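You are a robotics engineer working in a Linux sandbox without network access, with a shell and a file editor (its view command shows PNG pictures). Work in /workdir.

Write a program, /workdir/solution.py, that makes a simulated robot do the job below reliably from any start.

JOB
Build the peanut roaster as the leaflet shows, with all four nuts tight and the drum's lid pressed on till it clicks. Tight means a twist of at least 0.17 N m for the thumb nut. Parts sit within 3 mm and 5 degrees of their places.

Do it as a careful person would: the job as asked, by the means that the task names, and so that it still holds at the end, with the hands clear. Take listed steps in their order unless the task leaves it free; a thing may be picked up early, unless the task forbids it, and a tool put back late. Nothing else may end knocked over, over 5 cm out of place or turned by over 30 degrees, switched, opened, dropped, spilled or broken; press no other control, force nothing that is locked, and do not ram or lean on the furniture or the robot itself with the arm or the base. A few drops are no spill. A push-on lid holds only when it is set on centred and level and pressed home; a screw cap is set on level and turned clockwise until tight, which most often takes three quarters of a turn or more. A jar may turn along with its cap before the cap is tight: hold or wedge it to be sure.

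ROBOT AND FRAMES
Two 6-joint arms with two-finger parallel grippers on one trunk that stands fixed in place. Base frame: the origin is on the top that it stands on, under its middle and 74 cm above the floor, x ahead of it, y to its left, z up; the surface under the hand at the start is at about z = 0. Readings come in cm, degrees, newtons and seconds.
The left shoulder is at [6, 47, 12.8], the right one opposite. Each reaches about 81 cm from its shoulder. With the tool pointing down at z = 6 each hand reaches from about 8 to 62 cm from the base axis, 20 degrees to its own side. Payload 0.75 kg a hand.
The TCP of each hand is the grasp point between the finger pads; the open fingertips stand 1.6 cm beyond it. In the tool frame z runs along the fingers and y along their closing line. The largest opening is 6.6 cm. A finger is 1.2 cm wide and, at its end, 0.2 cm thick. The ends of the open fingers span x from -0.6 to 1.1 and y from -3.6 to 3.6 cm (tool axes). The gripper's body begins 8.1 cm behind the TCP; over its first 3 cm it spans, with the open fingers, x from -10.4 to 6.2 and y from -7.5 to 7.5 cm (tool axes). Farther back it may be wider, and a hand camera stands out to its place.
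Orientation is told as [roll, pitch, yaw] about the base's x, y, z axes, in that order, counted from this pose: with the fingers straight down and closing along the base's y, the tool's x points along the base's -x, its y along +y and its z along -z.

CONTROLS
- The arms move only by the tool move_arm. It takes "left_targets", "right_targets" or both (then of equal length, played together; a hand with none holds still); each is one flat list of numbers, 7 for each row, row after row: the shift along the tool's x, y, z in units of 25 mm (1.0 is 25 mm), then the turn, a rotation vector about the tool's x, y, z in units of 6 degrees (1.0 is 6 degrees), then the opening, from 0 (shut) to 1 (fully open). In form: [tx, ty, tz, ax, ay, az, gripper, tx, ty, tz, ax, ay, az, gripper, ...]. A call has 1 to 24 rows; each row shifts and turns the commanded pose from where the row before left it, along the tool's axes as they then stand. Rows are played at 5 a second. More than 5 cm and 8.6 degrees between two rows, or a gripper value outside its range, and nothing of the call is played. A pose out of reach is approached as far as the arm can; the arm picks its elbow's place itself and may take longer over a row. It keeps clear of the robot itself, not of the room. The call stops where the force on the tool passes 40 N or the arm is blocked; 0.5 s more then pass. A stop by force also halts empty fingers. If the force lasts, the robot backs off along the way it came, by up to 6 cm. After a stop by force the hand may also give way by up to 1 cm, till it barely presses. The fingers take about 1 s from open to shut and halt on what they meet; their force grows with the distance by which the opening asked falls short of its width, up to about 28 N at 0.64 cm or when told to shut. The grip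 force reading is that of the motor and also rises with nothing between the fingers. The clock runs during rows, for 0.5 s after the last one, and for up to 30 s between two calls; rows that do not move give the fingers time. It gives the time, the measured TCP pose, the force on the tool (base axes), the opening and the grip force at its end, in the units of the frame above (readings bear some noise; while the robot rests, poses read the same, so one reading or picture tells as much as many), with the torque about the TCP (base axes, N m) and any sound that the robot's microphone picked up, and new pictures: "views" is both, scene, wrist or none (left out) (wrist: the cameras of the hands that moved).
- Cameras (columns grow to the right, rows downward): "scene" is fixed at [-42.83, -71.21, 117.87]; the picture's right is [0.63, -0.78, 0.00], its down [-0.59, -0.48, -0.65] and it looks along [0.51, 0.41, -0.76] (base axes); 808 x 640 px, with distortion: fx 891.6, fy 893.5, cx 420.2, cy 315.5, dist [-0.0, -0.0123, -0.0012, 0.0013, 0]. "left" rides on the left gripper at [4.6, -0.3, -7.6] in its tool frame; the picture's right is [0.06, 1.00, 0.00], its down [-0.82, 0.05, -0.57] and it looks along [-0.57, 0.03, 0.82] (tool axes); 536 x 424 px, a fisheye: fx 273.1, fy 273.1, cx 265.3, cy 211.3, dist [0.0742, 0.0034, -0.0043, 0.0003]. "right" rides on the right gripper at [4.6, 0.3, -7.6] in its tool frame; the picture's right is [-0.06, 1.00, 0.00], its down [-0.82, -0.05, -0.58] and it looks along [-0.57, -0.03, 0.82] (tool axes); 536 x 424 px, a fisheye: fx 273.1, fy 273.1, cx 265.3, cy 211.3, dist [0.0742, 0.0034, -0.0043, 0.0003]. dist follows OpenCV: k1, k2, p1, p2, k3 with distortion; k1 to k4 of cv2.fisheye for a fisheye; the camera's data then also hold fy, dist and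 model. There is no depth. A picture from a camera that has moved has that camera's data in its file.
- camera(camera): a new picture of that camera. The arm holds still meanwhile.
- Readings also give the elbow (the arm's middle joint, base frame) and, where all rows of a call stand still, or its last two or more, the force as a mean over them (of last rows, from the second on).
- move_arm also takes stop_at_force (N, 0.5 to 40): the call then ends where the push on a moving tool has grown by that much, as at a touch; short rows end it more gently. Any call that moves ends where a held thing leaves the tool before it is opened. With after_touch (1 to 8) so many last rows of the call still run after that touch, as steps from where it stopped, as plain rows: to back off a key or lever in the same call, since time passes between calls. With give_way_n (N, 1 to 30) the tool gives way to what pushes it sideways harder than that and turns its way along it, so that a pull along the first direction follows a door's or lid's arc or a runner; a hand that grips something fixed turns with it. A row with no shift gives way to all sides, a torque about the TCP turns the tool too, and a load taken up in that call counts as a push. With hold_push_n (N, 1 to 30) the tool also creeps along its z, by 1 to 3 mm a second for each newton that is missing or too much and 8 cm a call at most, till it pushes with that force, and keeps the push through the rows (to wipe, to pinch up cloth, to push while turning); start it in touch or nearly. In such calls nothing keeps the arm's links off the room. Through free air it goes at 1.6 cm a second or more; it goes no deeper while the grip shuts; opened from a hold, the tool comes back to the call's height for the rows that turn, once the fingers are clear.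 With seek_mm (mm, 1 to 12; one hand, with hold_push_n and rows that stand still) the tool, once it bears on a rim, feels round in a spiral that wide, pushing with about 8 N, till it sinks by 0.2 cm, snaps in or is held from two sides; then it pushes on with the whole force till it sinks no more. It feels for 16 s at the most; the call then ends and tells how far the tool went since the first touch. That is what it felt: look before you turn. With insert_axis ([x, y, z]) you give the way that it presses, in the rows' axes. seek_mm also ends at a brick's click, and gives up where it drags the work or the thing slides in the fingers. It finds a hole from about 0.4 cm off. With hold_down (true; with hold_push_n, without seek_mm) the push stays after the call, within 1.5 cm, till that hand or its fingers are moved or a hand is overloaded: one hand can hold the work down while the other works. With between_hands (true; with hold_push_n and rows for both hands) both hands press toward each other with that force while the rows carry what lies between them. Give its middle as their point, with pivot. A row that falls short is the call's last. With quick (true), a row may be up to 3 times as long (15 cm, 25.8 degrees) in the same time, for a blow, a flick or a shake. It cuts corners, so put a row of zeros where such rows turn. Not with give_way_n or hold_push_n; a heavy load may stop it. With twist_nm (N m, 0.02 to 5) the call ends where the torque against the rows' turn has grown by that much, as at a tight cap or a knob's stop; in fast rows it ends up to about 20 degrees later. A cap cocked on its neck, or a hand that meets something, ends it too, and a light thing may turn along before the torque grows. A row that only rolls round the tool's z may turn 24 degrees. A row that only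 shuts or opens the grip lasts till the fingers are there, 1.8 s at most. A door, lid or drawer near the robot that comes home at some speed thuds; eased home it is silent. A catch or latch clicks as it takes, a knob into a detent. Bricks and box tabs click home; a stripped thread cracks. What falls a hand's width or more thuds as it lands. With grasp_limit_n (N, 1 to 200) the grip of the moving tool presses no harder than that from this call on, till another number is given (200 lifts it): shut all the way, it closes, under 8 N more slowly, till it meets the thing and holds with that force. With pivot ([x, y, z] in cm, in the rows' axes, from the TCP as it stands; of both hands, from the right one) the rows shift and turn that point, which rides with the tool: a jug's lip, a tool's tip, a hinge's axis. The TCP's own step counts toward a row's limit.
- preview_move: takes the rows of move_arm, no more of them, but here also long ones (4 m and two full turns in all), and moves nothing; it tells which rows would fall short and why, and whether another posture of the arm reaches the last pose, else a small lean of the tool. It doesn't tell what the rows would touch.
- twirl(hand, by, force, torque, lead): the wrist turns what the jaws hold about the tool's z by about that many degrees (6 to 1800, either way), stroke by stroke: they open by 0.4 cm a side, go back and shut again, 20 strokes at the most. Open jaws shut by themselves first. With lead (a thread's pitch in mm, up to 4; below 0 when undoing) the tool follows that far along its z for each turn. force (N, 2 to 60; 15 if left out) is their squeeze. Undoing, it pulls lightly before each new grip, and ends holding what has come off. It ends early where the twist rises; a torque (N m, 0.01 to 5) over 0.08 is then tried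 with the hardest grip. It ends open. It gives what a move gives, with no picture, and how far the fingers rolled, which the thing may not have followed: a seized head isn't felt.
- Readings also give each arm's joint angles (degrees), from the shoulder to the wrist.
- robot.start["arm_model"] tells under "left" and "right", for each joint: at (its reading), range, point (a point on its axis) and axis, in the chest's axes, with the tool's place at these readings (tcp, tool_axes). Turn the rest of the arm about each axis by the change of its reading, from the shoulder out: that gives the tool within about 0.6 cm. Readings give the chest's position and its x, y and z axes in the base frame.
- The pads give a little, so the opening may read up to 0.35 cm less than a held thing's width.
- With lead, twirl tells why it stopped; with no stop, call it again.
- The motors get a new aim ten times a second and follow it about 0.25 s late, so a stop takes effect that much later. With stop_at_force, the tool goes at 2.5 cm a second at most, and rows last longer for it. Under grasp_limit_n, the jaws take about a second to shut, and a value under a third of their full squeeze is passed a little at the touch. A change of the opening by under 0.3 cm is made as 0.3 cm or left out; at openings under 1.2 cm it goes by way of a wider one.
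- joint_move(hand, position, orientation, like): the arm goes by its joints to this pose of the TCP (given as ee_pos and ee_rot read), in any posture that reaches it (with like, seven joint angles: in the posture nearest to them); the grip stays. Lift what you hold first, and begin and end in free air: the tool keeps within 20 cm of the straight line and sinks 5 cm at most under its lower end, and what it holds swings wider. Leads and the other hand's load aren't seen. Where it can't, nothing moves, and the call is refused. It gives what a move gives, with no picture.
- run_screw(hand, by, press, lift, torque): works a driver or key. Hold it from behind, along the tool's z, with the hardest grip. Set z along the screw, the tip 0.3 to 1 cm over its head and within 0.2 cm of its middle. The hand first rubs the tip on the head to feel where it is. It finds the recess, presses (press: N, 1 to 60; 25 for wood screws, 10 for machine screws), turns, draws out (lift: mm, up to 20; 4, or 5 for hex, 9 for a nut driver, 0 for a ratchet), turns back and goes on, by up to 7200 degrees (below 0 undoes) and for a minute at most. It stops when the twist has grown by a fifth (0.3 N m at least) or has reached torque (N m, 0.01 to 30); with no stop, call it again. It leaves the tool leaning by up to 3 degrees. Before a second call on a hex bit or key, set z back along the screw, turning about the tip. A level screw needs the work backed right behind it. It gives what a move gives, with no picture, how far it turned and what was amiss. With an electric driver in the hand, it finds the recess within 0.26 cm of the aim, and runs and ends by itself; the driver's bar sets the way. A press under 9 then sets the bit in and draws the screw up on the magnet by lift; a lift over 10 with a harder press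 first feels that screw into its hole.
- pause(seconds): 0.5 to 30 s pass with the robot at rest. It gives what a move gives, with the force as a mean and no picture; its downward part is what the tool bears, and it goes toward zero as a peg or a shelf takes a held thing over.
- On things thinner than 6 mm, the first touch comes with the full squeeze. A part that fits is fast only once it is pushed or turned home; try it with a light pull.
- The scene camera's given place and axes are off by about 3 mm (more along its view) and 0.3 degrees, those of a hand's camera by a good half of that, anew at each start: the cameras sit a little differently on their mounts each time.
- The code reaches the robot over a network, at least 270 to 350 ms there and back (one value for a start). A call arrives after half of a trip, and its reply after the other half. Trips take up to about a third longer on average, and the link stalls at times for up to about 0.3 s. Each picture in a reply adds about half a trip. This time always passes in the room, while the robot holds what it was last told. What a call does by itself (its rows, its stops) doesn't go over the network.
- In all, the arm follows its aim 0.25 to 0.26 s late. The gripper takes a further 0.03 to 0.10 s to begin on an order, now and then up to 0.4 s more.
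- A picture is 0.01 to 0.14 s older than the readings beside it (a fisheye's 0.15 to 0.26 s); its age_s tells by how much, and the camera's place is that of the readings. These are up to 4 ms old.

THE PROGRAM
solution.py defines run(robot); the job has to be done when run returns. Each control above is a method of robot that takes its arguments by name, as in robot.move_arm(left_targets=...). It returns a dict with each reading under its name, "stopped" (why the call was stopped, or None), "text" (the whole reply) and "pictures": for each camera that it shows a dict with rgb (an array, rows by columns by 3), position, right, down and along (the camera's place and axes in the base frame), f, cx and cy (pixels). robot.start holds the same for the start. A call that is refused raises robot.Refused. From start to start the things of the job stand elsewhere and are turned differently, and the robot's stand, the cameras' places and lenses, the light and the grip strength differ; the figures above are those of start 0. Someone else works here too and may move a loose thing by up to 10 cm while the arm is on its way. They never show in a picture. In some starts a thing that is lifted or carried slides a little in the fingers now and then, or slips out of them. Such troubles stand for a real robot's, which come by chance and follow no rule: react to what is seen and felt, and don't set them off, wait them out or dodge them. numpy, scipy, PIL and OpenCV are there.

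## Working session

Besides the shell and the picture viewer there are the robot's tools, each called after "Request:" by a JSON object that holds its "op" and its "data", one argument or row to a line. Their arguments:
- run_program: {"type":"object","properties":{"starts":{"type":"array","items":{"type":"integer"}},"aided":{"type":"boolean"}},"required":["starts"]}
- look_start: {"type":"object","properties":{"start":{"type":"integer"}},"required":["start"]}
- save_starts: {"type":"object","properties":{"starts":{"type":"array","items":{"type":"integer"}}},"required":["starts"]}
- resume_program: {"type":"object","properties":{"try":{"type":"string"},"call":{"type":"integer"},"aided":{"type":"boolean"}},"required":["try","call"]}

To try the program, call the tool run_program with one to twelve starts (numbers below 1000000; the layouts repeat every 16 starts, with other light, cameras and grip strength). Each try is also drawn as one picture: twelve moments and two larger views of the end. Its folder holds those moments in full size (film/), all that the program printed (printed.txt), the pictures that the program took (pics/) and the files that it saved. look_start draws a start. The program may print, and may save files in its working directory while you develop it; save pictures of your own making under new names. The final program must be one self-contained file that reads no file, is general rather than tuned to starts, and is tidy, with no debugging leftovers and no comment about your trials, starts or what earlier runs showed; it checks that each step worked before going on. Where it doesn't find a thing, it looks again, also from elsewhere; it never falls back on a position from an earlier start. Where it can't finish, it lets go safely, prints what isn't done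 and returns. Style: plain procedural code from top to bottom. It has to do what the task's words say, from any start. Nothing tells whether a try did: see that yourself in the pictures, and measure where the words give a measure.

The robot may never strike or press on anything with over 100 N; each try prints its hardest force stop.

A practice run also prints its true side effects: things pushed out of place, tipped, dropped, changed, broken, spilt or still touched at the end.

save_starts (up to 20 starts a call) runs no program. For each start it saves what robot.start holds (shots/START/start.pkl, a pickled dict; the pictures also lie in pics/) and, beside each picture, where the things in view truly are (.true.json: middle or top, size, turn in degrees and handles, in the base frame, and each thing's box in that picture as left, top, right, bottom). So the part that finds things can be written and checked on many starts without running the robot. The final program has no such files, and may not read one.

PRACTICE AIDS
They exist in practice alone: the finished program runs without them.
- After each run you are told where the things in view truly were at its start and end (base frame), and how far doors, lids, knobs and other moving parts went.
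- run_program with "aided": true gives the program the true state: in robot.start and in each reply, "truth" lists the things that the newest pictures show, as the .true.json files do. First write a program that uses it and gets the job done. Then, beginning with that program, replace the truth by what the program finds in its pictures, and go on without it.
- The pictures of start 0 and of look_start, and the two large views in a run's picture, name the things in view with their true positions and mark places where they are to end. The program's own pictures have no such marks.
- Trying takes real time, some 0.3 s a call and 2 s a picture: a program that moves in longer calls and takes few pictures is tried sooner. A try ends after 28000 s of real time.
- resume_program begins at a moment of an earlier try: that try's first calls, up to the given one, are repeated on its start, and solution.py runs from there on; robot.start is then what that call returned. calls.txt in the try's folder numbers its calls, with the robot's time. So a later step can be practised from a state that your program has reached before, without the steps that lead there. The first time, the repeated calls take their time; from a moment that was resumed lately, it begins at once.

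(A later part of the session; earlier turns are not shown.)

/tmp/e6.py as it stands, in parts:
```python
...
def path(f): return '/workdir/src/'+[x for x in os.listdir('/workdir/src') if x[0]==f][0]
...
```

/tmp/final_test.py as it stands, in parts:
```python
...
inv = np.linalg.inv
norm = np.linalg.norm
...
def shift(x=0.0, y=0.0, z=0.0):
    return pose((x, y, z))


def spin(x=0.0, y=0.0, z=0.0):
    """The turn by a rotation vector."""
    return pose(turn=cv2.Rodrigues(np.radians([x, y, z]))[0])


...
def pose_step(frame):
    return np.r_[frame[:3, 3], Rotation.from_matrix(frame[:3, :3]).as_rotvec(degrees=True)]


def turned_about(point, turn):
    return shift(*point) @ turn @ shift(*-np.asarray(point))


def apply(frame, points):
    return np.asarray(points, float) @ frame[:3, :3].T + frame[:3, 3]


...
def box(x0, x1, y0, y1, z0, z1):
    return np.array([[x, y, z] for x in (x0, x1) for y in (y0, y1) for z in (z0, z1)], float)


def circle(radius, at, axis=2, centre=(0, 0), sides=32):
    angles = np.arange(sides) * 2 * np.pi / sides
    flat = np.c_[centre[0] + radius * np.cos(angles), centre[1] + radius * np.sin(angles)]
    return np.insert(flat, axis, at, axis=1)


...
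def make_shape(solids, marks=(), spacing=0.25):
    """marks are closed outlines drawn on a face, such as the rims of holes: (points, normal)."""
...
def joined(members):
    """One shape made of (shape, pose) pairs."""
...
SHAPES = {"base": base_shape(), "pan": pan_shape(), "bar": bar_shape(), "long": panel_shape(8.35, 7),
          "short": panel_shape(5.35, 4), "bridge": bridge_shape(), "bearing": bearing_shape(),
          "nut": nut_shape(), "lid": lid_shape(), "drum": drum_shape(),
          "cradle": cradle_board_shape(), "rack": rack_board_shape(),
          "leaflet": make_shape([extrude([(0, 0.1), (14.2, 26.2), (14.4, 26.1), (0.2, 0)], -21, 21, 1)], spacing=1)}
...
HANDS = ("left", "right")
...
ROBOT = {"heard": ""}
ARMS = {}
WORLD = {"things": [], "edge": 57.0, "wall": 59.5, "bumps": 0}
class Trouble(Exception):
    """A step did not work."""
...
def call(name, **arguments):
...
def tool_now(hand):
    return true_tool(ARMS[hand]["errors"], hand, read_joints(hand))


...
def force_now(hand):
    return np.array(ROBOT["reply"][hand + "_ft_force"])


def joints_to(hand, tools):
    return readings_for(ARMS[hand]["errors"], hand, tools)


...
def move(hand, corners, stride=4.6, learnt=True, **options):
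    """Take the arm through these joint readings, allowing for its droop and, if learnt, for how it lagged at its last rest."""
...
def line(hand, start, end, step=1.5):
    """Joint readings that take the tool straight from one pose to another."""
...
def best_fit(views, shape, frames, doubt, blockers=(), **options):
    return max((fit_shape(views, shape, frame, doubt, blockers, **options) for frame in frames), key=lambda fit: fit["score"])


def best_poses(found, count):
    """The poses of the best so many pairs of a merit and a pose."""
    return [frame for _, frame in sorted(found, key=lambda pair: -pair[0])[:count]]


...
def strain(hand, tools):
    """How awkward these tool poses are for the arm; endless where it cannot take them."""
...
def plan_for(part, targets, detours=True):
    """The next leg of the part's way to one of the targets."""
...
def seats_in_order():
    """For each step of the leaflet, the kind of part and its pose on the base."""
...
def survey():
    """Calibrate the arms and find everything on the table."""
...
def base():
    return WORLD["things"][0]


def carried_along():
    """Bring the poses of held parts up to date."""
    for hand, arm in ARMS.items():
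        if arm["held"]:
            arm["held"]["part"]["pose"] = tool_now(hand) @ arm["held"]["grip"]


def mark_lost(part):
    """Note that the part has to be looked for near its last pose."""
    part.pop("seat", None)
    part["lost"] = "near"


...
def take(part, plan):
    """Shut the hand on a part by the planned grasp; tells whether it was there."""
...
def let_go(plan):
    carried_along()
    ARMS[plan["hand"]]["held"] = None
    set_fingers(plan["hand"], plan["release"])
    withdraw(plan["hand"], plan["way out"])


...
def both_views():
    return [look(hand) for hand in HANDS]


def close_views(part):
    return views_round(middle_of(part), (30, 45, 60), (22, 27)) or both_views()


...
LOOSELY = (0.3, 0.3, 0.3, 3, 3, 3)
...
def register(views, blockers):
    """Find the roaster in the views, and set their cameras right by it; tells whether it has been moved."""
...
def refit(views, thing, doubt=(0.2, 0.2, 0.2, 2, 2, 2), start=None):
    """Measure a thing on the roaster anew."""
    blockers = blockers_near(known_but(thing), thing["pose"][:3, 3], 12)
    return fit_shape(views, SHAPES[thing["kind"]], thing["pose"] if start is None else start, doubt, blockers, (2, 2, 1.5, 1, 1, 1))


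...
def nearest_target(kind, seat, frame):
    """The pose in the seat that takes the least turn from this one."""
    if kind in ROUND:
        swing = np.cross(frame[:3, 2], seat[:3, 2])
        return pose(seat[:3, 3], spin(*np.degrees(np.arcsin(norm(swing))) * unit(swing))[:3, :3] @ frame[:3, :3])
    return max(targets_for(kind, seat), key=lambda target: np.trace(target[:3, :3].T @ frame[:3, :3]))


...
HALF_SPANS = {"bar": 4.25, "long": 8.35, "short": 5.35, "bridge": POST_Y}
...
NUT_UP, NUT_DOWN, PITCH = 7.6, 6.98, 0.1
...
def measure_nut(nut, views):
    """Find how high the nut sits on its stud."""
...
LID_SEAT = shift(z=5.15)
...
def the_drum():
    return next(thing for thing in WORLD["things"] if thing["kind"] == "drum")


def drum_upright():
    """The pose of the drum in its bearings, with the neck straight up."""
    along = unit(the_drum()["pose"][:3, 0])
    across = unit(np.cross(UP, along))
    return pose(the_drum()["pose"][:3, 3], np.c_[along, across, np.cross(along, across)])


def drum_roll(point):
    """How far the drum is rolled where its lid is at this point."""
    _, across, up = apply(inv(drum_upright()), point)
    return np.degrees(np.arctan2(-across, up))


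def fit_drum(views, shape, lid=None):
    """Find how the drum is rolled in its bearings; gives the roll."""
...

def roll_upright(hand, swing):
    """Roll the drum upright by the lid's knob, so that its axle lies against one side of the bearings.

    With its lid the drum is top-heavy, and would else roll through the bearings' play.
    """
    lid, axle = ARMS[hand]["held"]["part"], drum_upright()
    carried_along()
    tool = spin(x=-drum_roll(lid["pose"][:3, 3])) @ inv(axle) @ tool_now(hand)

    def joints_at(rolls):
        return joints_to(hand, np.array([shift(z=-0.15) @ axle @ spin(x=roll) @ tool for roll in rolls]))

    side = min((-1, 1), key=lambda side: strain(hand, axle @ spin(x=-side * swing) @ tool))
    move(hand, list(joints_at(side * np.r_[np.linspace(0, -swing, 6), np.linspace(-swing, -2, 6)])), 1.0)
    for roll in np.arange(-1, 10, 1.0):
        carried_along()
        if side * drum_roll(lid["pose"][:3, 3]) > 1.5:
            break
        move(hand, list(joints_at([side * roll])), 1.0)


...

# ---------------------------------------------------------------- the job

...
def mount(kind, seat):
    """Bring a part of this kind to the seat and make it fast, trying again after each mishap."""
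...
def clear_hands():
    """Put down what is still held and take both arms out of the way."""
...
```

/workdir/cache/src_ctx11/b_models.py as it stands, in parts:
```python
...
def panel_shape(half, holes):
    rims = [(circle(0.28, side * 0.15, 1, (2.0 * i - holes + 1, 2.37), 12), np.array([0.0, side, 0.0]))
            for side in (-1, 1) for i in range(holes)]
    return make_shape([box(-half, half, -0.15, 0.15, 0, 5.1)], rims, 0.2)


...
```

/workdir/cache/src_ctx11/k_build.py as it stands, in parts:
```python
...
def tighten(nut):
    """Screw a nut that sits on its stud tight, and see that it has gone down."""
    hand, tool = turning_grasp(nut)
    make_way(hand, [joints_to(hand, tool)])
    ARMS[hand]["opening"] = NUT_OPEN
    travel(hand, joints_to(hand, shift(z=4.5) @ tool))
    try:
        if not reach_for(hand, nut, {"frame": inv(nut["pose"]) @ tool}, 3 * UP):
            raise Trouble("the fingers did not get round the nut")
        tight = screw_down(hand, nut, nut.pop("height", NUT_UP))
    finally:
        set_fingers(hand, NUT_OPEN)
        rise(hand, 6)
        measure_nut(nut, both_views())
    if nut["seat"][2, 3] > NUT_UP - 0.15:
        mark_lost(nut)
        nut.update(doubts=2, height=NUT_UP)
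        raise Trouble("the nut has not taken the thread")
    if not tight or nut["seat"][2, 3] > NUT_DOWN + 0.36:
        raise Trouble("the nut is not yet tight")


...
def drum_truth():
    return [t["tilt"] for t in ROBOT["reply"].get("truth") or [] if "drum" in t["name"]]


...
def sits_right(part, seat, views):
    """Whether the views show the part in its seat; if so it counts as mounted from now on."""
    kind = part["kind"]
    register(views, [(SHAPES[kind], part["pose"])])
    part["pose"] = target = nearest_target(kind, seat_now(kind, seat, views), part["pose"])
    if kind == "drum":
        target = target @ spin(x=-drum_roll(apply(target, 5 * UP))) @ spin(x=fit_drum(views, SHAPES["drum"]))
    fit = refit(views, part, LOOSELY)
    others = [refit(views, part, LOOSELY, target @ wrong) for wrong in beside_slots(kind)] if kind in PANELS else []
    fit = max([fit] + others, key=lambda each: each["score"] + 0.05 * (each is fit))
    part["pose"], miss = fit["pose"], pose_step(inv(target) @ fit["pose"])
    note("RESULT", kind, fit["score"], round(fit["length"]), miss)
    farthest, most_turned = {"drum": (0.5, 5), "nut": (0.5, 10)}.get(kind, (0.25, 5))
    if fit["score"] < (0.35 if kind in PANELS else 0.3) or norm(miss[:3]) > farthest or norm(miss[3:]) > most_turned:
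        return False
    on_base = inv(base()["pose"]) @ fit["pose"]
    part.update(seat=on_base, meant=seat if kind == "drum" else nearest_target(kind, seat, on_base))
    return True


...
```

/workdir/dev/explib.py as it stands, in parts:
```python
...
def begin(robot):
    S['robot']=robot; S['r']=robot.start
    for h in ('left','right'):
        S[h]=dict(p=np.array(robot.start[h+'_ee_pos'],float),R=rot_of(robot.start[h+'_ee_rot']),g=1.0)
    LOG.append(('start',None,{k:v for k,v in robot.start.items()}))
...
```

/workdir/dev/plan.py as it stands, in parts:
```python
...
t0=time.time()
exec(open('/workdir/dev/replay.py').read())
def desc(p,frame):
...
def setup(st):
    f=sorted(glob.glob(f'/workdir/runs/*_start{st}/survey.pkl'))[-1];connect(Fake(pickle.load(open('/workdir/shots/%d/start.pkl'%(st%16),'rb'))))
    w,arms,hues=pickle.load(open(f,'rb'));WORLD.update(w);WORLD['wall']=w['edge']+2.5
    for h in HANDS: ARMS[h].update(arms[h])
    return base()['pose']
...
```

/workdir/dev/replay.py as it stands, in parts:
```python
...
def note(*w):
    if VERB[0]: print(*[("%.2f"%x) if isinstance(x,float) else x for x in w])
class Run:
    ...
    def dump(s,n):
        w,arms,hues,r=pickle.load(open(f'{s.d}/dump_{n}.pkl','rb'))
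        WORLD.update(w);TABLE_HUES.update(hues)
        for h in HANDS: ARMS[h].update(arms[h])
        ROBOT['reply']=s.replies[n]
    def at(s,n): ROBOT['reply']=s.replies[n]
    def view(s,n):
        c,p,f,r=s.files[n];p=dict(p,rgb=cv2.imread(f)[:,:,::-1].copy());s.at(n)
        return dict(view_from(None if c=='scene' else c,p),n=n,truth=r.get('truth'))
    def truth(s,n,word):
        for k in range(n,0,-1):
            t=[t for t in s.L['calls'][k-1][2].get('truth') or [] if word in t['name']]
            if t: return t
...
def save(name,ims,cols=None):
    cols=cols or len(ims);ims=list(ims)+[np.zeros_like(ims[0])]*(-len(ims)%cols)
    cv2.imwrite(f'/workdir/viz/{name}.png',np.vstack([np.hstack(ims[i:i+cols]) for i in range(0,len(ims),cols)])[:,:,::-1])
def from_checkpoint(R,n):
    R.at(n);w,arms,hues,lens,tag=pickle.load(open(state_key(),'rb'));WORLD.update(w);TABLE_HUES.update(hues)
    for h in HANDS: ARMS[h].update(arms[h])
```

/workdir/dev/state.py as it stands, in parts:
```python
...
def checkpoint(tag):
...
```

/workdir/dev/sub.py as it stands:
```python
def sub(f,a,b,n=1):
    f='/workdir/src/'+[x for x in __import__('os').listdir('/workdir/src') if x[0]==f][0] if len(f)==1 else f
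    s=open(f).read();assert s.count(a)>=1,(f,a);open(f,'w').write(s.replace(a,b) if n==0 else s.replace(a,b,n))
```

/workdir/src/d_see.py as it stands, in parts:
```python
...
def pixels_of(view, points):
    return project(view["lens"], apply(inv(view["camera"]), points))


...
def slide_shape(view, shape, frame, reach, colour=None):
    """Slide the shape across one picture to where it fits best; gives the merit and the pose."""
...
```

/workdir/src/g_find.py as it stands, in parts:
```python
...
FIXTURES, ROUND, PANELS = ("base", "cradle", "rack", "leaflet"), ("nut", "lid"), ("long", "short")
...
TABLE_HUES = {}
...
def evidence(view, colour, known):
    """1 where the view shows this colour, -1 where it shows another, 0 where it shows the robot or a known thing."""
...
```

View /workdir/viz/pv.png

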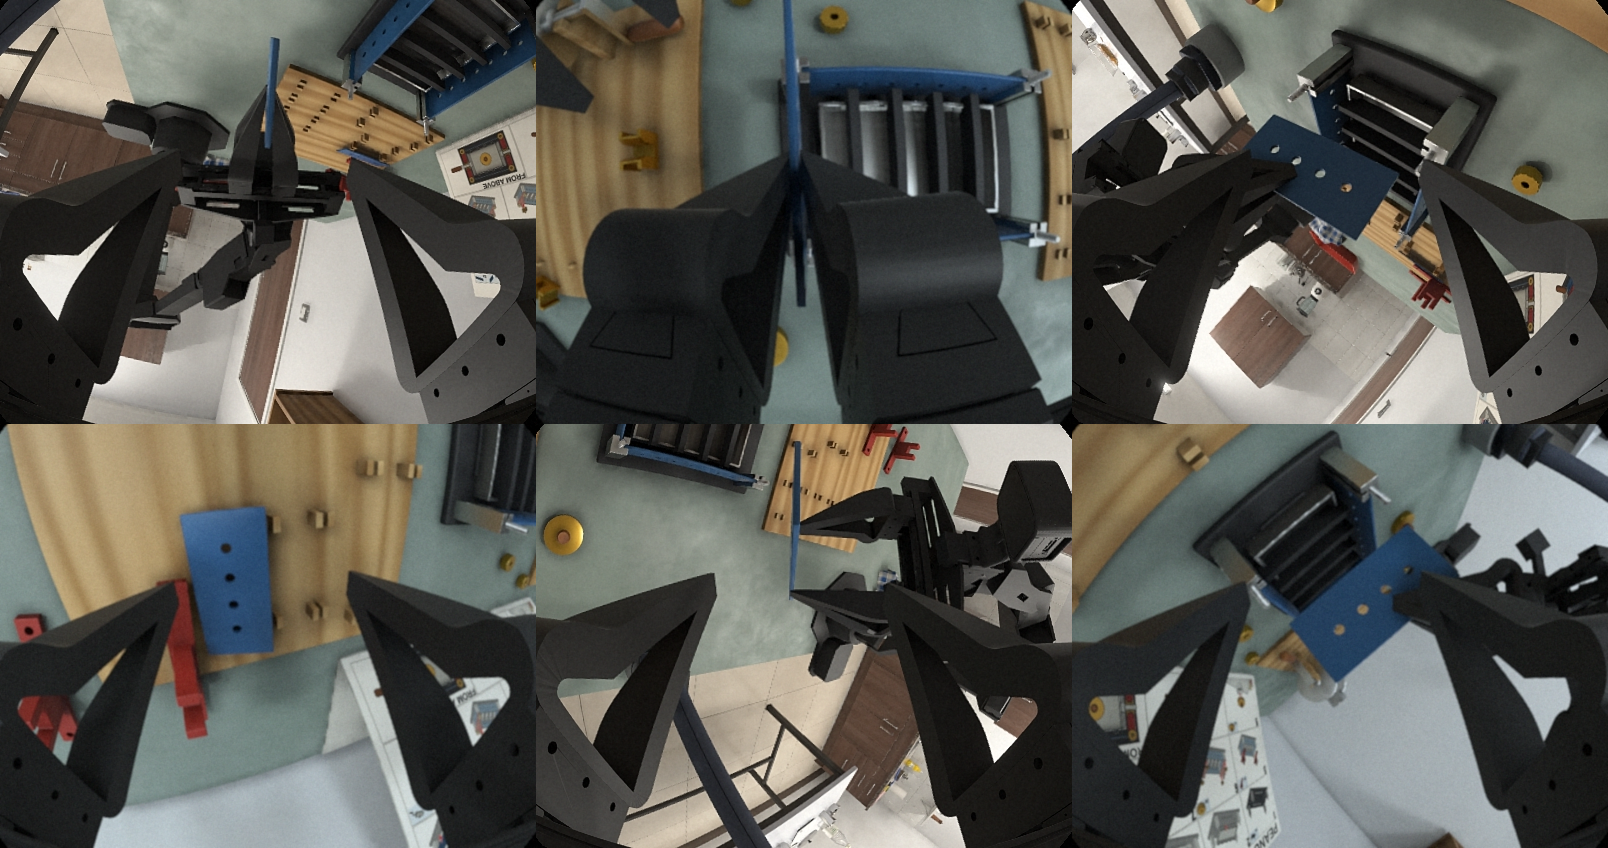

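```bash
cd /workdir && cat > /tmp/rect.py <<'EOF'
exec(open('/workdir/dev/replay.py').read())
OUT={'long':[],'short':[]}
for d in sorted(glob.glob('/workdir/runs/028_*')):
    R=Run(os.path.basename(d));w,arms,hues=pickle.load(open(d+'/survey.pkl','rb'));WORLD.update(w);TABLE_HUES.update(hues)
    for h in HANDS: ARMS[h].update(arms[h])
    for l in R.L['notes']:
        p=l.split()
        if p[2]=='held' and p[3] in PANELS and not l.endswith('[]'):
            n=int(p[0][1:]);kind=p[3]
            if n not in R.files or R.files[n][0]=='scene': continue
            v=R.view(n);ts=[t for t in v['truth'] if kind in t['name'] and t['centre'][2]>8]
            if not ts or 10<ts[0]['tilt']<170: continue
            t=ts[0];half=HALF_SPANS[kind];S=make_shape([box(-half,half,-.15,.15,0,5.1)],(),0.2)
            F=shift(*t['centre'])@spin(z=t['yaw'])@spin(x=180*(t['tilt']>90))@shift(z=-2.55)
            col=evidence(v,'blue',[]);st=best_poses([slide_shape(v,S,F@spin(y=a),25,col) for a in range(-8,9,2)],2)
            f=best_fit([v],S,st,[1,1,1,1.5,5,1.5]);F=f['pose']
            xs=np.arange(-half-.5,half+.5,.025);zs=np.arange(5.6,-.5,-.025);X,Z=np.meshgrid(xs,zs)
            px=pixels_of(v,apply(F,np.stack([X,0*X,Z],-1))).astype(np.float32)
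            im=cv2.remap(v['lens']['rgb'],px,None,cv2.INTER_CUBIC)
            eye=apply(inv(F),v['camera'][:3,3]);OUT[kind].append((d[-2:],n,t['tilt'],f['score'],eye,im))
pickle.dump(OUT,open('/tmp/rect.pkl','wb'))
for k in OUT:
    ims=[]
    for d,n,t,s,e,im in OUT[k]:
        im=im.copy();cv2.line(im,(0,122),(im.shape[1],122),(255,255,0),1);cv2.putText(im,'%s %d t%d'%(d,n,t),(30,50),0,.8,(255,255,255),2);ims.append(cv2.resize(im,None,fx=.7,fy=.7,interpolation=cv2.INTER_AREA))
    save('rect_'+k,ims[:(9 if k=='long' else 25)],3 if k=='long' else 5);print(k,len(ims))
EOF
python /tmp/rect.py
```

```text
long 22
short 22
```

View /workdir/viz/rect_short.png

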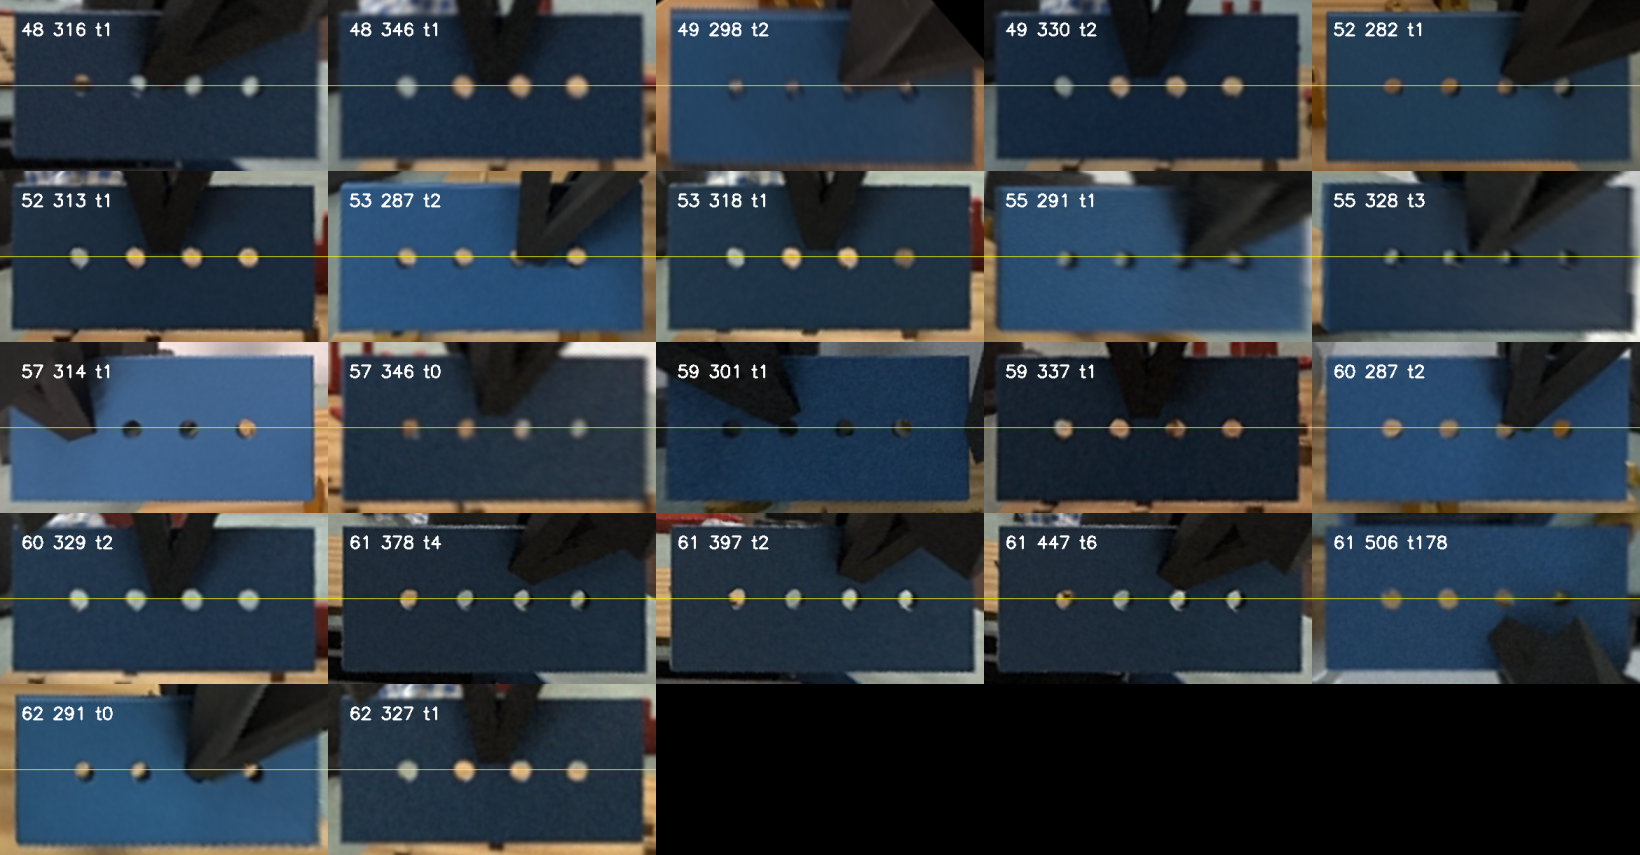

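```bash
cd /workdir && cat > /tmp/rect2.py <<'EOF'
import pickle,numpy as np,cv2
O=pickle.load(open('/tmp/rect.pkl','rb'));ims=[]
for k in O:
    acc=[]
    for d,n,t,s,e,im in O[k]:
        if t>90 or s<0.5: continue
        f=im.astype(np.float32);m=np.median(f[150:200,40:-40].reshape(-1,3),axis=0);acc.append(np.clip(np.linalg.norm(np.sqrt(f)-np.sqrt(m),axis=2)/4,0,1))
    a=np.mean(acc,axis=0);half=(a.shape[1]*.025-1)/2;print(k,len(acc),end=': ')
    for i in range(7 if k=='long' else 4):
        x=2*i-(6 if k=='long' else 3);c=int((x+half+.5)/.025);w=a[92:153,c-30:c+31];w=np.clip(w-np.median(w)-.1,0,None);w=w>w.max()*.4
        yy,xx=np.nonzero(w);print('(%.2f %.2f r%.2f)'%((xx.mean()+c-30)*.025-half-.5,5.6-(yy.mean()+92)*.025,np.sqrt(w.sum()/np.pi)*.025),end=' ')
    print();ims.append((a*255).astype(np.uint8))
cv2.imwrite('/workdir/viz/rect_mean.png',np.hstack(ims))
EOF
python /tmp/rect2.py; grep -n "FLIPS" src/*.py | cut -c1-150
```

```text
long 22: (-6.21 2.44 r0.32) (-4.14 2.48 r0.33) (-2.13 2.45 r0.36) (-0.11 2.48 r0.31) (1.91 2.46 r0.37) (3.93 2.47 r0.36) (5.96 2.47 r0.35) 
short 21: (-3.00 2.53 r0.37) (-0.97 2.52 r0.37) (1.06 2.53 r0.35) (3.05 2.53 r0.37) 
src/g_find.py:27:FLIPS = {kind: turned_about((0, 0, height), spin(x=180))
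src/g_find.py:29:FLIPS["drum"] = spin(z=180)
src/g_find.py:197:    alike = [FLIPS[kind]] if kind in FLIPS else []
src/g_find.py:199:        alike = [flip @ spin(x=roll) for flip in (np.eye(4), FLIPS[kind]) for roll in range(-120, 121, 10)]
src/i_act.py:554:    if doubtful and part["kind"] in FLIPS and not (part["kind"] == "lid" and held["final"]):
src/i_act.py:555:        others.append(fit_from([fit["pose"] @ FLIPS[part["kind"]]], fit["pose"] @ FLIPS[part["kind"]]))
```

View /workdir/viz/rect_mean.png

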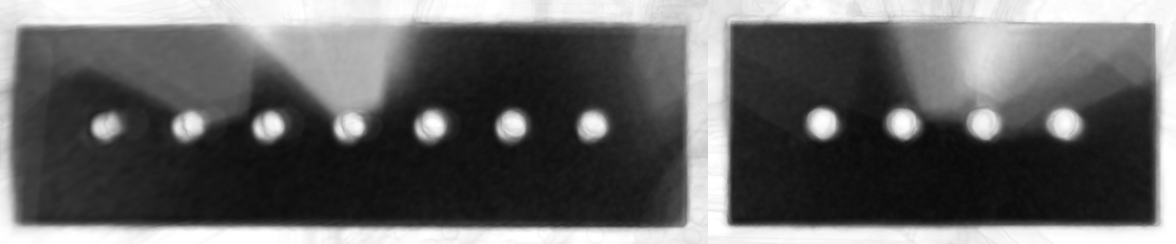

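```bash
cd /workdir && grep -l "sits_right" /tmp/*.py | head; python - <<'EOF'
exec(open('dev/sub.py').read())
sub('b','circle(0.28, side * 0.15, 1, (2.0 * i - holes + 1, 2.37), 12)','circle(0.35, side * 0.15, 1, (2.0 * i - holes + 1, 2.55), 12)')
sub('g','''FLIPS = {kind: turned_about((0, 0, height), spin(x=180))
         for kind, height in (("long", 2.55), ("short", 2.55), ("bar", 1.0), ("nut", 0.975), ("lid", 0.535))}
''','''FLIPS = {kind: turned_about((0, 0, height), spin(x=180)) for kind, height in (("bar", 1.0), ("nut", 0.975), ("lid", 0.535))}
''')
sub('k','''    part["pose"], miss = fit["pose"], pose_step(inv(target) @ fit["pose"])
''','''    in_view = shift(z=4.5 * (kind in PANELS))
    part["pose"], miss = fit["pose"], pose_step(inv(target @ in_view) @ fit["pose"] @ in_view)
''')
sub('k','''    if nut["seat"][2, 3] > NUT_UP - 0.15:
        mark_lost(nut)
        nut.update(doubts=2, height=NUT_UP)
        raise Trouble("the nut has not taken the thread")
    if not tight or nut["seat"][2, 3] > NUT_DOWN + 0.36:
        raise Trouble("the nut is not yet tight")
''','''    if nut["seat"][2, 3] > NUT_DOWN + 0.3:
        measure_nut(nut, close_views(nut))
    if nut["seat"][2, 3] > NUT_UP - 0.15:
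        mark_lost(nut)
        nut.update(doubts=2, height=NUT_UP)
        raise Trouble("the nut has not taken the thread")
    if not tight or nut["seat"][2, 3] > NUT_DOWN + 0.36:
        raise Trouble("the nut is not yet tight")
''')
EOF
cat $(grep -l "sits_right" /tmp/*.py | grep -v "hook\|final" | head -1) | head -40; cat dev/x8.py; cat dev/sub.py
```

```text
/tmp/a4.py
/tmp/e.py
/tmp/e3.py
/tmp/final.py
/tmp/final_test.py
/tmp/hook2.py
exec(open('/workdir/dev/replay.py').read())
import re
_n=note
def note(*w):
    if w[0]=='RESULT': _n(*w)
for name in ('025_start16','025_start17','025_start19','025_start22','025_start26','025_start29','025_start30'):
    R=Run(name);txt=open(R.d+'/notes.txt').read();print(name)
    for m in re.finditer(r"\[(\d+) \d+s\] RESULT (long|short).*\n(?=(?:.*\n)*?\[(\d+) \d+s\] CHECKPOINT)",txt):
        n,kind,c=int(m[1]),m[2],int(m[3]);from_checkpoint(R,c)
        k=len(mounted())-2;seat=seats_in_order()[k][1]
        part=min([t for t in mounted() if t['kind']==kind],key=lambda t:norm(t['seat'][:3,3]-seat[:3,3]));part.pop('seat')
        ns=[n-1,n] if n-1 in R.files else [x for x in range(n-7,n+1) if x in R.files]
        print(n,sits_right(part,seat,[R.view(x) for x in ns]),end=' ')


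def run(robot):
    import pickle
    connect(robot)
    drive({hand: [PARK * SIGNS[hand]] for hand in HANDS})
    rng, out = np.random.default_rng(1), []
    for number in range(420):
        hand = HANDS[number % 3 == 0]
        az = rng.uniform(-75, 45) * (1 if hand == "left" else -1)
        outward = spin(z=az)[:3, 0]
        lean = rng.uniform(0, 45) * (rng.random() < 0.75)
        turn = spin(*lean * spin(z=rng.uniform(0, 360))[:3, 0]) @ spin(z=rng.uniform(0, 360)) @ pose(turn=DOWN)
        z = rng.choice([1.5, 1.5, 3, 6, 9, 13, 18])
        tools = [shift(*(SHOULDERS[hand] * [1, 1, 0] + outward * r + z * UP)) @ turn for r in np.arange(29, 6, -1.0)]
        qs = joints_for(hand, np.array(tools))
        if not np.all((qs[0] > JOINT_LOW) & (qs[0] < JOINT_HIGH)):
            continue
        last, rows = tool_at(hand, ARMS[hand]["aim"]), []
        for tool in tools:
            rows += [*(pose_step(inv(last) @ tool) / ROW_UNITS), 1.0]
            last = tool
        try:
            text = robot.preview_move(**{hand + "_targets": [float(x) for x in rows]})["text"]
        except robot.Refused as e:
            text = "REFUSED " + str(e)
        out.append((hand, tools, text))
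    pickle.dump(out, open("body.pkl", "wb"))
    print(out[0][2], out[1][2])
def sub(f,a,b,n=1):
    f='/workdir/src/'+[x for x in __import__('os').listdir('/workdir/src') if x[0]==f][0] if len(f)==1 else f
    s=open(f).read();assert s.count(a)>=1,(f,a);open(f,'w').write(s.replace(a,b) if n==0 else s.replace(a,b,n))
```

```bash
cd /workdir && cat > /tmp/ax2.py <<'EOF'
exec(open('/workdir/dev/replay.py').read())
for d in sorted(glob.glob('/workdir/runs/028_*')):
    R=Run(os.path.basename(d));N=lambda l:int(l.split()[0][1:]);n=N([l for l in R.L['notes'] if 'CHECKPOINT' in l][-1]);from_checkpoint(R,n)
    s=N([l for l in R.L['notes'] if 'snap' in l][0]);e=N([l for l in R.L['notes'] if ' LID ' in l][0]);h='left' if 'left_targets' in R.L['calls'][s-1][1] else 'right'
    R.at(s+1);g=inv(tool_now(h))@drum_upright()@LID_SEAT;p0=(tool_now(h)@g)[:3,3];o=[]
    for k in range(s+1,e-2):
        R.at(k);t=R.truth(k,'drum')[0];o.append('%.2f/%.1f'%(((tool_now(h)@g)[:3,3]-p0)[1],t['centre'][1]))
    print(d[-2:],h,' '.join(o))
EOF
python /tmp/ax2.py; python /tmp/a4.py 2>&1 | cut -c1-100 | tr '\n' ' ' | cut -c1-3500
```

```text
48 right 0.00/-4.8 -0.01/-4.8 0.00/-4.8 -0.03/-4.8 0.00/-4.8 -0.02/-4.8 0.00/-4.8 0.33/-4.8
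49 left 0.00/-0.2 -0.04/-0.3 -0.03/-0.3 -0.01/-0.3 -0.03/-0.3 -0.05/-0.3 -0.05/-0.3 -0.25/-0.3
52 left 0.00/-2.6 0.07/-2.5 0.06/-2.5 0.08/-2.5 0.11/-2.5 0.09/-2.5 0.03/-2.5 0.04/-2.5
53 left 0.00/1.1 -0.10/1.0 -0.10/1.0 -0.08/1.1 -0.08/1.0 -0.09/1.0 -0.14/1.0 0.03/1.0
55 left 0.00/-2.2 0.06/-2.1 0.05/-2.1 0.03/-2.1 0.04/-2.1 -0.01/-2.1 0.01/-2.1
57 left 0.00/-2.4 0.02/-2.4 0.06/-2.4 0.01/-2.4 -0.02/-2.4 0.01/-2.4 -0.05/-2.4 -0.11/-2.4
59 left 0.00/-3.8 -0.09/-3.9 -0.08/-3.9 -0.08/-3.9 -0.08/-3.9 -0.08/-3.9 -0.06/-3.9
60 left 0.00/-3.5 0.09/-3.4 0.11/-3.4 0.08/-3.4 0.09/-3.4 0.09/-3.4 0.08/-3.4 0.04/-3.4 -0.22/-3.4
61 right 0.00/-3.4 -0.18/-3.6 -0.18/-3.6 -0.16/-3.6 -0.11/-3.5 -0.13/-3.5 -0.10/-3.5 -0.03/-3.5 -0.18/-3.5
62 left 0.00/-1.5 0.04/-1.5 0.01/-1.5 0.04/-1.5 -0.02/-1.5 -0.01/-1.5 -0.02/-1.5 0.08/-1.5
025_start16 RESULT long 0.62 849 [-0.05 -0.03 -0.08 -1.   -0.14  0.12] 195 True RESULT long 0.67 1224 [ 0.06  0.53  0.07  0.23 -0.72  3.75] 243 False RESULT long 0.62 1713 [ 0.03  0.57 -0.04  0.06  0.39  3.93] 251 False RESULT short 0.68 1102 [-0.06 -0.05  0.07  0.27 -0.07 -0.06] 287 True RESULT short 0.71 801 [ 0.06  0.06  0.03 -0.04 -0.19 -0.22] 323 True 025_start17 RESULT long 0.60 1174 [-0.05  0.01 -0.05 -1.14 -0.06 -0.05] 633 True RESULT long 0.65 1042 [ 0.1  -0.01  0.01  1.42  0.04 -0.07] 666 True RESULT short 0.65 715 [0.05 0.07 0.03 0.73 0.08 0.09] 694 True RESULT short 0.71 832 [ 0.04  0.02 -0.   -1.46 -0.15 -0.03] 721 True 025_start19 RESULT long 0.60 1197 [-0.06  0.01  0.11 -0.58 -0.39  0.12] 204 True RESULT long 0.57 1093 [ 0.    0.02 -0.02  0.16 -0.28  0.27] 254 True RESULT short 0.68 1069 [-0.01  0.01  0.02  0.22 -0.13 -0.1 ] 283 True RESULT short 0.67 858 [-0.    0.04  0.11 -0.34 -0.51  0.13] 316 True 025_start22 RESULT long 0.53 1049 [-0.03  0.   -0.03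  1.69 -0.07 -0.  ] 218 True RESULT long 0.55 1222 [ 0.19  0.01  0.1   2.14  0.78 -0.15] 258 True RESULT long 0.50 2115 [ 0.1   0.01  0.01  1.62  0.36 -0.29] 265 True RESULT short 0.61 725 [ 0.03 -0.03  0.03  0.07  0.28 -0.08] 310 True RESULT short 0.57 934 [ 0.08  0.03  0.11  2.43 -0.08 -0.04] 339 True 025_start26 RESULT long 0.63 1061 [ 0.07  0.05  0.   -1.2   0.28 -0.16] 238 True RESULT long 0.71 1139 [ 0.1  -0.02  0.03  0.19  0.35 -0.16] 266 True RESULT short 0.68 611 [ 0.04  0.01  0.06  0.63  0.15 -0.52] 319 True RESULT short 0.68 820 [ 0.03  0.   -0.02  2.35 -0.22 -0.06] 348 True 025_start29 RESULT long 0.58 950 [ 0.07  0.02 -0.06 -1.37  0.12 -0.17] 207 True RESULT long 0.51 952 [ 0.05  0.01  0.03 -0.81 -0.5   0.37] 234 True RESULT short 0.54 794 [-0.03  0.02  0.07 -0.65  0.58  0.01] 490 True RESULT short 0.57 777 [ 0.02 -0.02  0.04 -2.06  0.04  0.03] 548 True 025_start30 RESULT long 0.63 1014 [ 0.06  0.02 -0.01  0.63 -0.17  0.16] 210 True RESULT long 0.66 1159 [-0.   -0.03  0.02  0.89 -0.15 -0.02] 239 True RESULT short 0.58 811 [-0.07  0.04  0.07 -2.57  0.28  0.04] 299 True RESULT short 0.64 794 [-0.06  0.03  0.02  1.3   0.1   0.04] 336 True  
```

```bash
cd /workdir && python - <<'EOF'
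import re
f='/workdir/src/k_build.py';s=open(f).read()
a=s.index('def roll_upright(');b=s.index('# ---------------------------------------------------------------- the job')
s=s[:a]+'''def measure_drum_under(lid):
    """Find how the drum lies with the lid on it, near where the lid is thought to be; gives the views."""
    views, drum = both_views(), the_drum()
    register(views, [(SHAPES["lid"], lid["pose"])])
    drum["pose"] = drum["pose"] @ shift(x=(inv(drum["pose"]) @ lid["pose"])[0, 3])
    fit_drum(views, joined([(SHAPES["drum"], np.eye(4)), (SHAPES["lid"], LID_SEAT)]), lid)
    drum["seat"] = inv(base()["pose"]) @ drum["pose"]
    return views


def drum_miss(lid):
    """By its lid, how far the drum lies from the middle between its bearings, and how far it is rolled."""
    carried_along()
    return (inv(base()["pose"]) @ lid["pose"])[0, 3], drum_roll(lid["pose"][:3, 3])


def roll_upright(hand, swing):
    """By the lid's knob, roll the drum upright and to the middle, so that its axle lies against one side of the bearings.

    With its lid the drum is top-heavy, and would else roll through the bearings' play.
    """
    lid, drift = ARMS[hand]["held"]["part"], 0
    carried_along()
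    measure_drum_under(lid)
    axle, ARMS[hand]["held"]["grip"] = drum_upright(), inv(tool_now(hand)) @ the_drum()["pose"] @ LID_SEAT
    along, rolled = drum_miss(lid)
    note("  before", along, rolled, drum_truth())
    tool = shift(x=-along) @ spin(x=-rolled) @ inv(axle) @ tool_now(hand)
    side = min((-1, 1), key=lambda way: strain(hand, axle @ spin(x=-way * swing) @ tool))

    def roll_through(rolls):
        move(hand, joints_to(hand, np.array([axle @ shift(-drift, 0, -0.15) @ spin(x=side * each) @ tool for each in rolls])), 1.0)

    roll_through(np.r_[np.linspace(0, -swing, 6), np.linspace(-swing, -10, 5)])
    for roll in (-7, -4, *range(-2, 10)):
        along, rolled = drum_miss(lid)
        note("  roll", side, along, side * rolled, drum_truth(), force_now(hand))
        if side * rolled > 1.2:
            break
        drift = np.clip(drift + 0.7 * along, -0.5, 0.5)
        roll_through([roll])


def measure_lid(lid):
    """Find how the drum lies, and see that the lid is on its neck."""
    lid.pop("seat", None)
    views = measure_drum_under(lid)
    on_neck = the_drum()["pose"] @ LID_SEAT
    fit = refit(views, lid, LOOSELY, on_neck)
    miss = pose_step(inv(on_neck) @ fit["pose"])
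    note("LID", fit["score"], miss, *drum_miss(fit), *drum_miss({"pose": on_neck}), drum_truth())
    if fit["score"] < 0.3 or norm(miss[:3]) > 0.4:
        mark_lost(lid)
        raise Trouble("the lid is not on the drum")
    lid.update(pose=on_neck, seat=inv(base()["pose"]) @ on_neck)


def settle_drum(lid):
    """See that the drum stays upright and in the middle with its lid on, and else set it so."""
    for number in range(6):
        call("pause", seconds=3)
        measure_lid(lid)
        along, rolled = drum_miss(lid)
        if abs(along) < 0.18 + 0.02 * number and abs(rolled) < 3.5 + 0.2 * number:
            return
        plan = plan_for(lid, [nearest_target("lid", drum_upright() @ LID_SEAT, lid["pose"])], False)
        if number < 5 and plan["cost"] < np.inf and take(lid, plan):
            roll_upright(plan["hand"], 30 + 3 * number)
            let_go(plan)
    print("The drum does not stay upright in the middle of its bearings.")


'''+s[b:]
s=s.replace('''    return [t["tilt"] for t in ROBOT["reply"].get("truth") or [] if "drum" in t["name"]]''','''    T = {t["name"]: t for t in ROBOT["reply"].get("truth") or []}
    d, b = T.get("roasting drum"), T.get("roaster base")
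    return [d["tilt"], round(float(spin(z=b["yaw"])[:3, 0] @ np.subtract(d["centre"], b["centre"]) - 3.1), 2)] if d and b else []''')
open(f,'w').write(s)
EOF
cat > dev/x9.py <<'EOF'


def run(robot):
    begin(robot)
    try:
        for kind, seat in seats_in_order():
            if kind in ("bridge", "bearing", "drum", "lid"):
                mount(kind, seat)
                checkpoint(("done", kind))
        lid = next(t for t in WORLD["things"] if t["kind"] == "lid")
        for _ in range(2):
            plan = plan_for(lid, [nearest_target("lid", drum_upright() @ LID_SEAT, lid["pose"])], False)
            if take(lid, plan):
                roll_upright(plan["hand"], 30)
                let_go(plan)
            call("pause", seconds=3)
            measure_lid(lid)
        call("pause", seconds=30)
        measure_lid(lid)
    except Trouble as trouble:
        print("Stopped:", trouble)
    clear_hands()
EOF
dev/mk.sh dev/x9.py; python dev/mock.py 7 | tail -3; tail -22 /tmp/mock/notes.txt | cut -c1-120; python dev/final.py /tmp/final_test.py
```

```text
3119 solution.py
216d963d22 bas0.00 lea0.83 rac0.64 cra0.75 lon0.73 lon0.68 sho0.78 sho0.72 dru0.72 pan0.93 bri0.86 bri0.92 lid0.86 bea0.83 bea0.80 nut0.95 nut0.91 nut0.95 nut0.84 bar1.01 bar0.97 bar0.94 bar0.95
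real 18 cpu 29
[190 256s] reach lid [-0. -0. -0.  0. -0. -0.] [ 0.3 -0.3  0.1]
[191 257s] shut lid 1.35 0.00
[193 257s] base 0.75 [0. 0. 0.]
[193 257s]   cam left 0.75 1213 [0. 0. 0. 0. 0. 0.]
[193 257s]   cam right 0.75 245 [0. 0. 0. 0. 0. 0.]
[193 257s]   before -0.00 -0.00 []
[194 262s]   roll -1 0.01 -10.31 [] [ 0.3 -0.3  0.1]
[195 263s]   roll -1 0.00 -7.20 [] [ 0.3 -0.3  0.1]
[196 264s]   roll -1 0.00 -4.09 [] [ 0.3 -0.3  0.1]
[197 265s]   roll -1 0.00 -2.02 [] [ 0.3 -0.3  0.1]
[198 266s]   roll -1 -0.00 -0.98 [] [ 0.3 -0.3  0.1]
[199 267s]   roll -1 -0.00 0.05 [] [ 0.3 -0.3  0.1]
[200 268s]   roll -1 -0.00 1.09 [] [ 0.3 -0.3  0.1]
[201 269s]   roll -1 -0.00 2.13 [] [ 0.3 -0.3  0.1]
[206 274s] base 0.75 [0. 0. 0.]
[206 274s]   cam left 0.75 1251 [0. 0. 0. 0. 0. 0.]
[206 274s]   cam right 0.75 245 [0. 0. 0. 0. 0. 0.]
[206 274s] LID 0.75 [0. 0. 0. 0. 0. 0.] -0.00 -0.00 -0.00 -0.00 []
[209 304s] base 0.75 [0. 0. 0.]
[209 304s]   cam left 0.75 1251 [0. 0. 0. 0. 0. 0.]
[209 304s]   cam right 0.75 245 [0. 0. 0. 0. 0. 0.]
[209 304s] LID 0.75 [0. 0. 0. 0. 0. 0.] -0.00 -0.00 -0.00 -0.00 []
unused globals []
2957 lines; longest 142 over 140: 1 []
```

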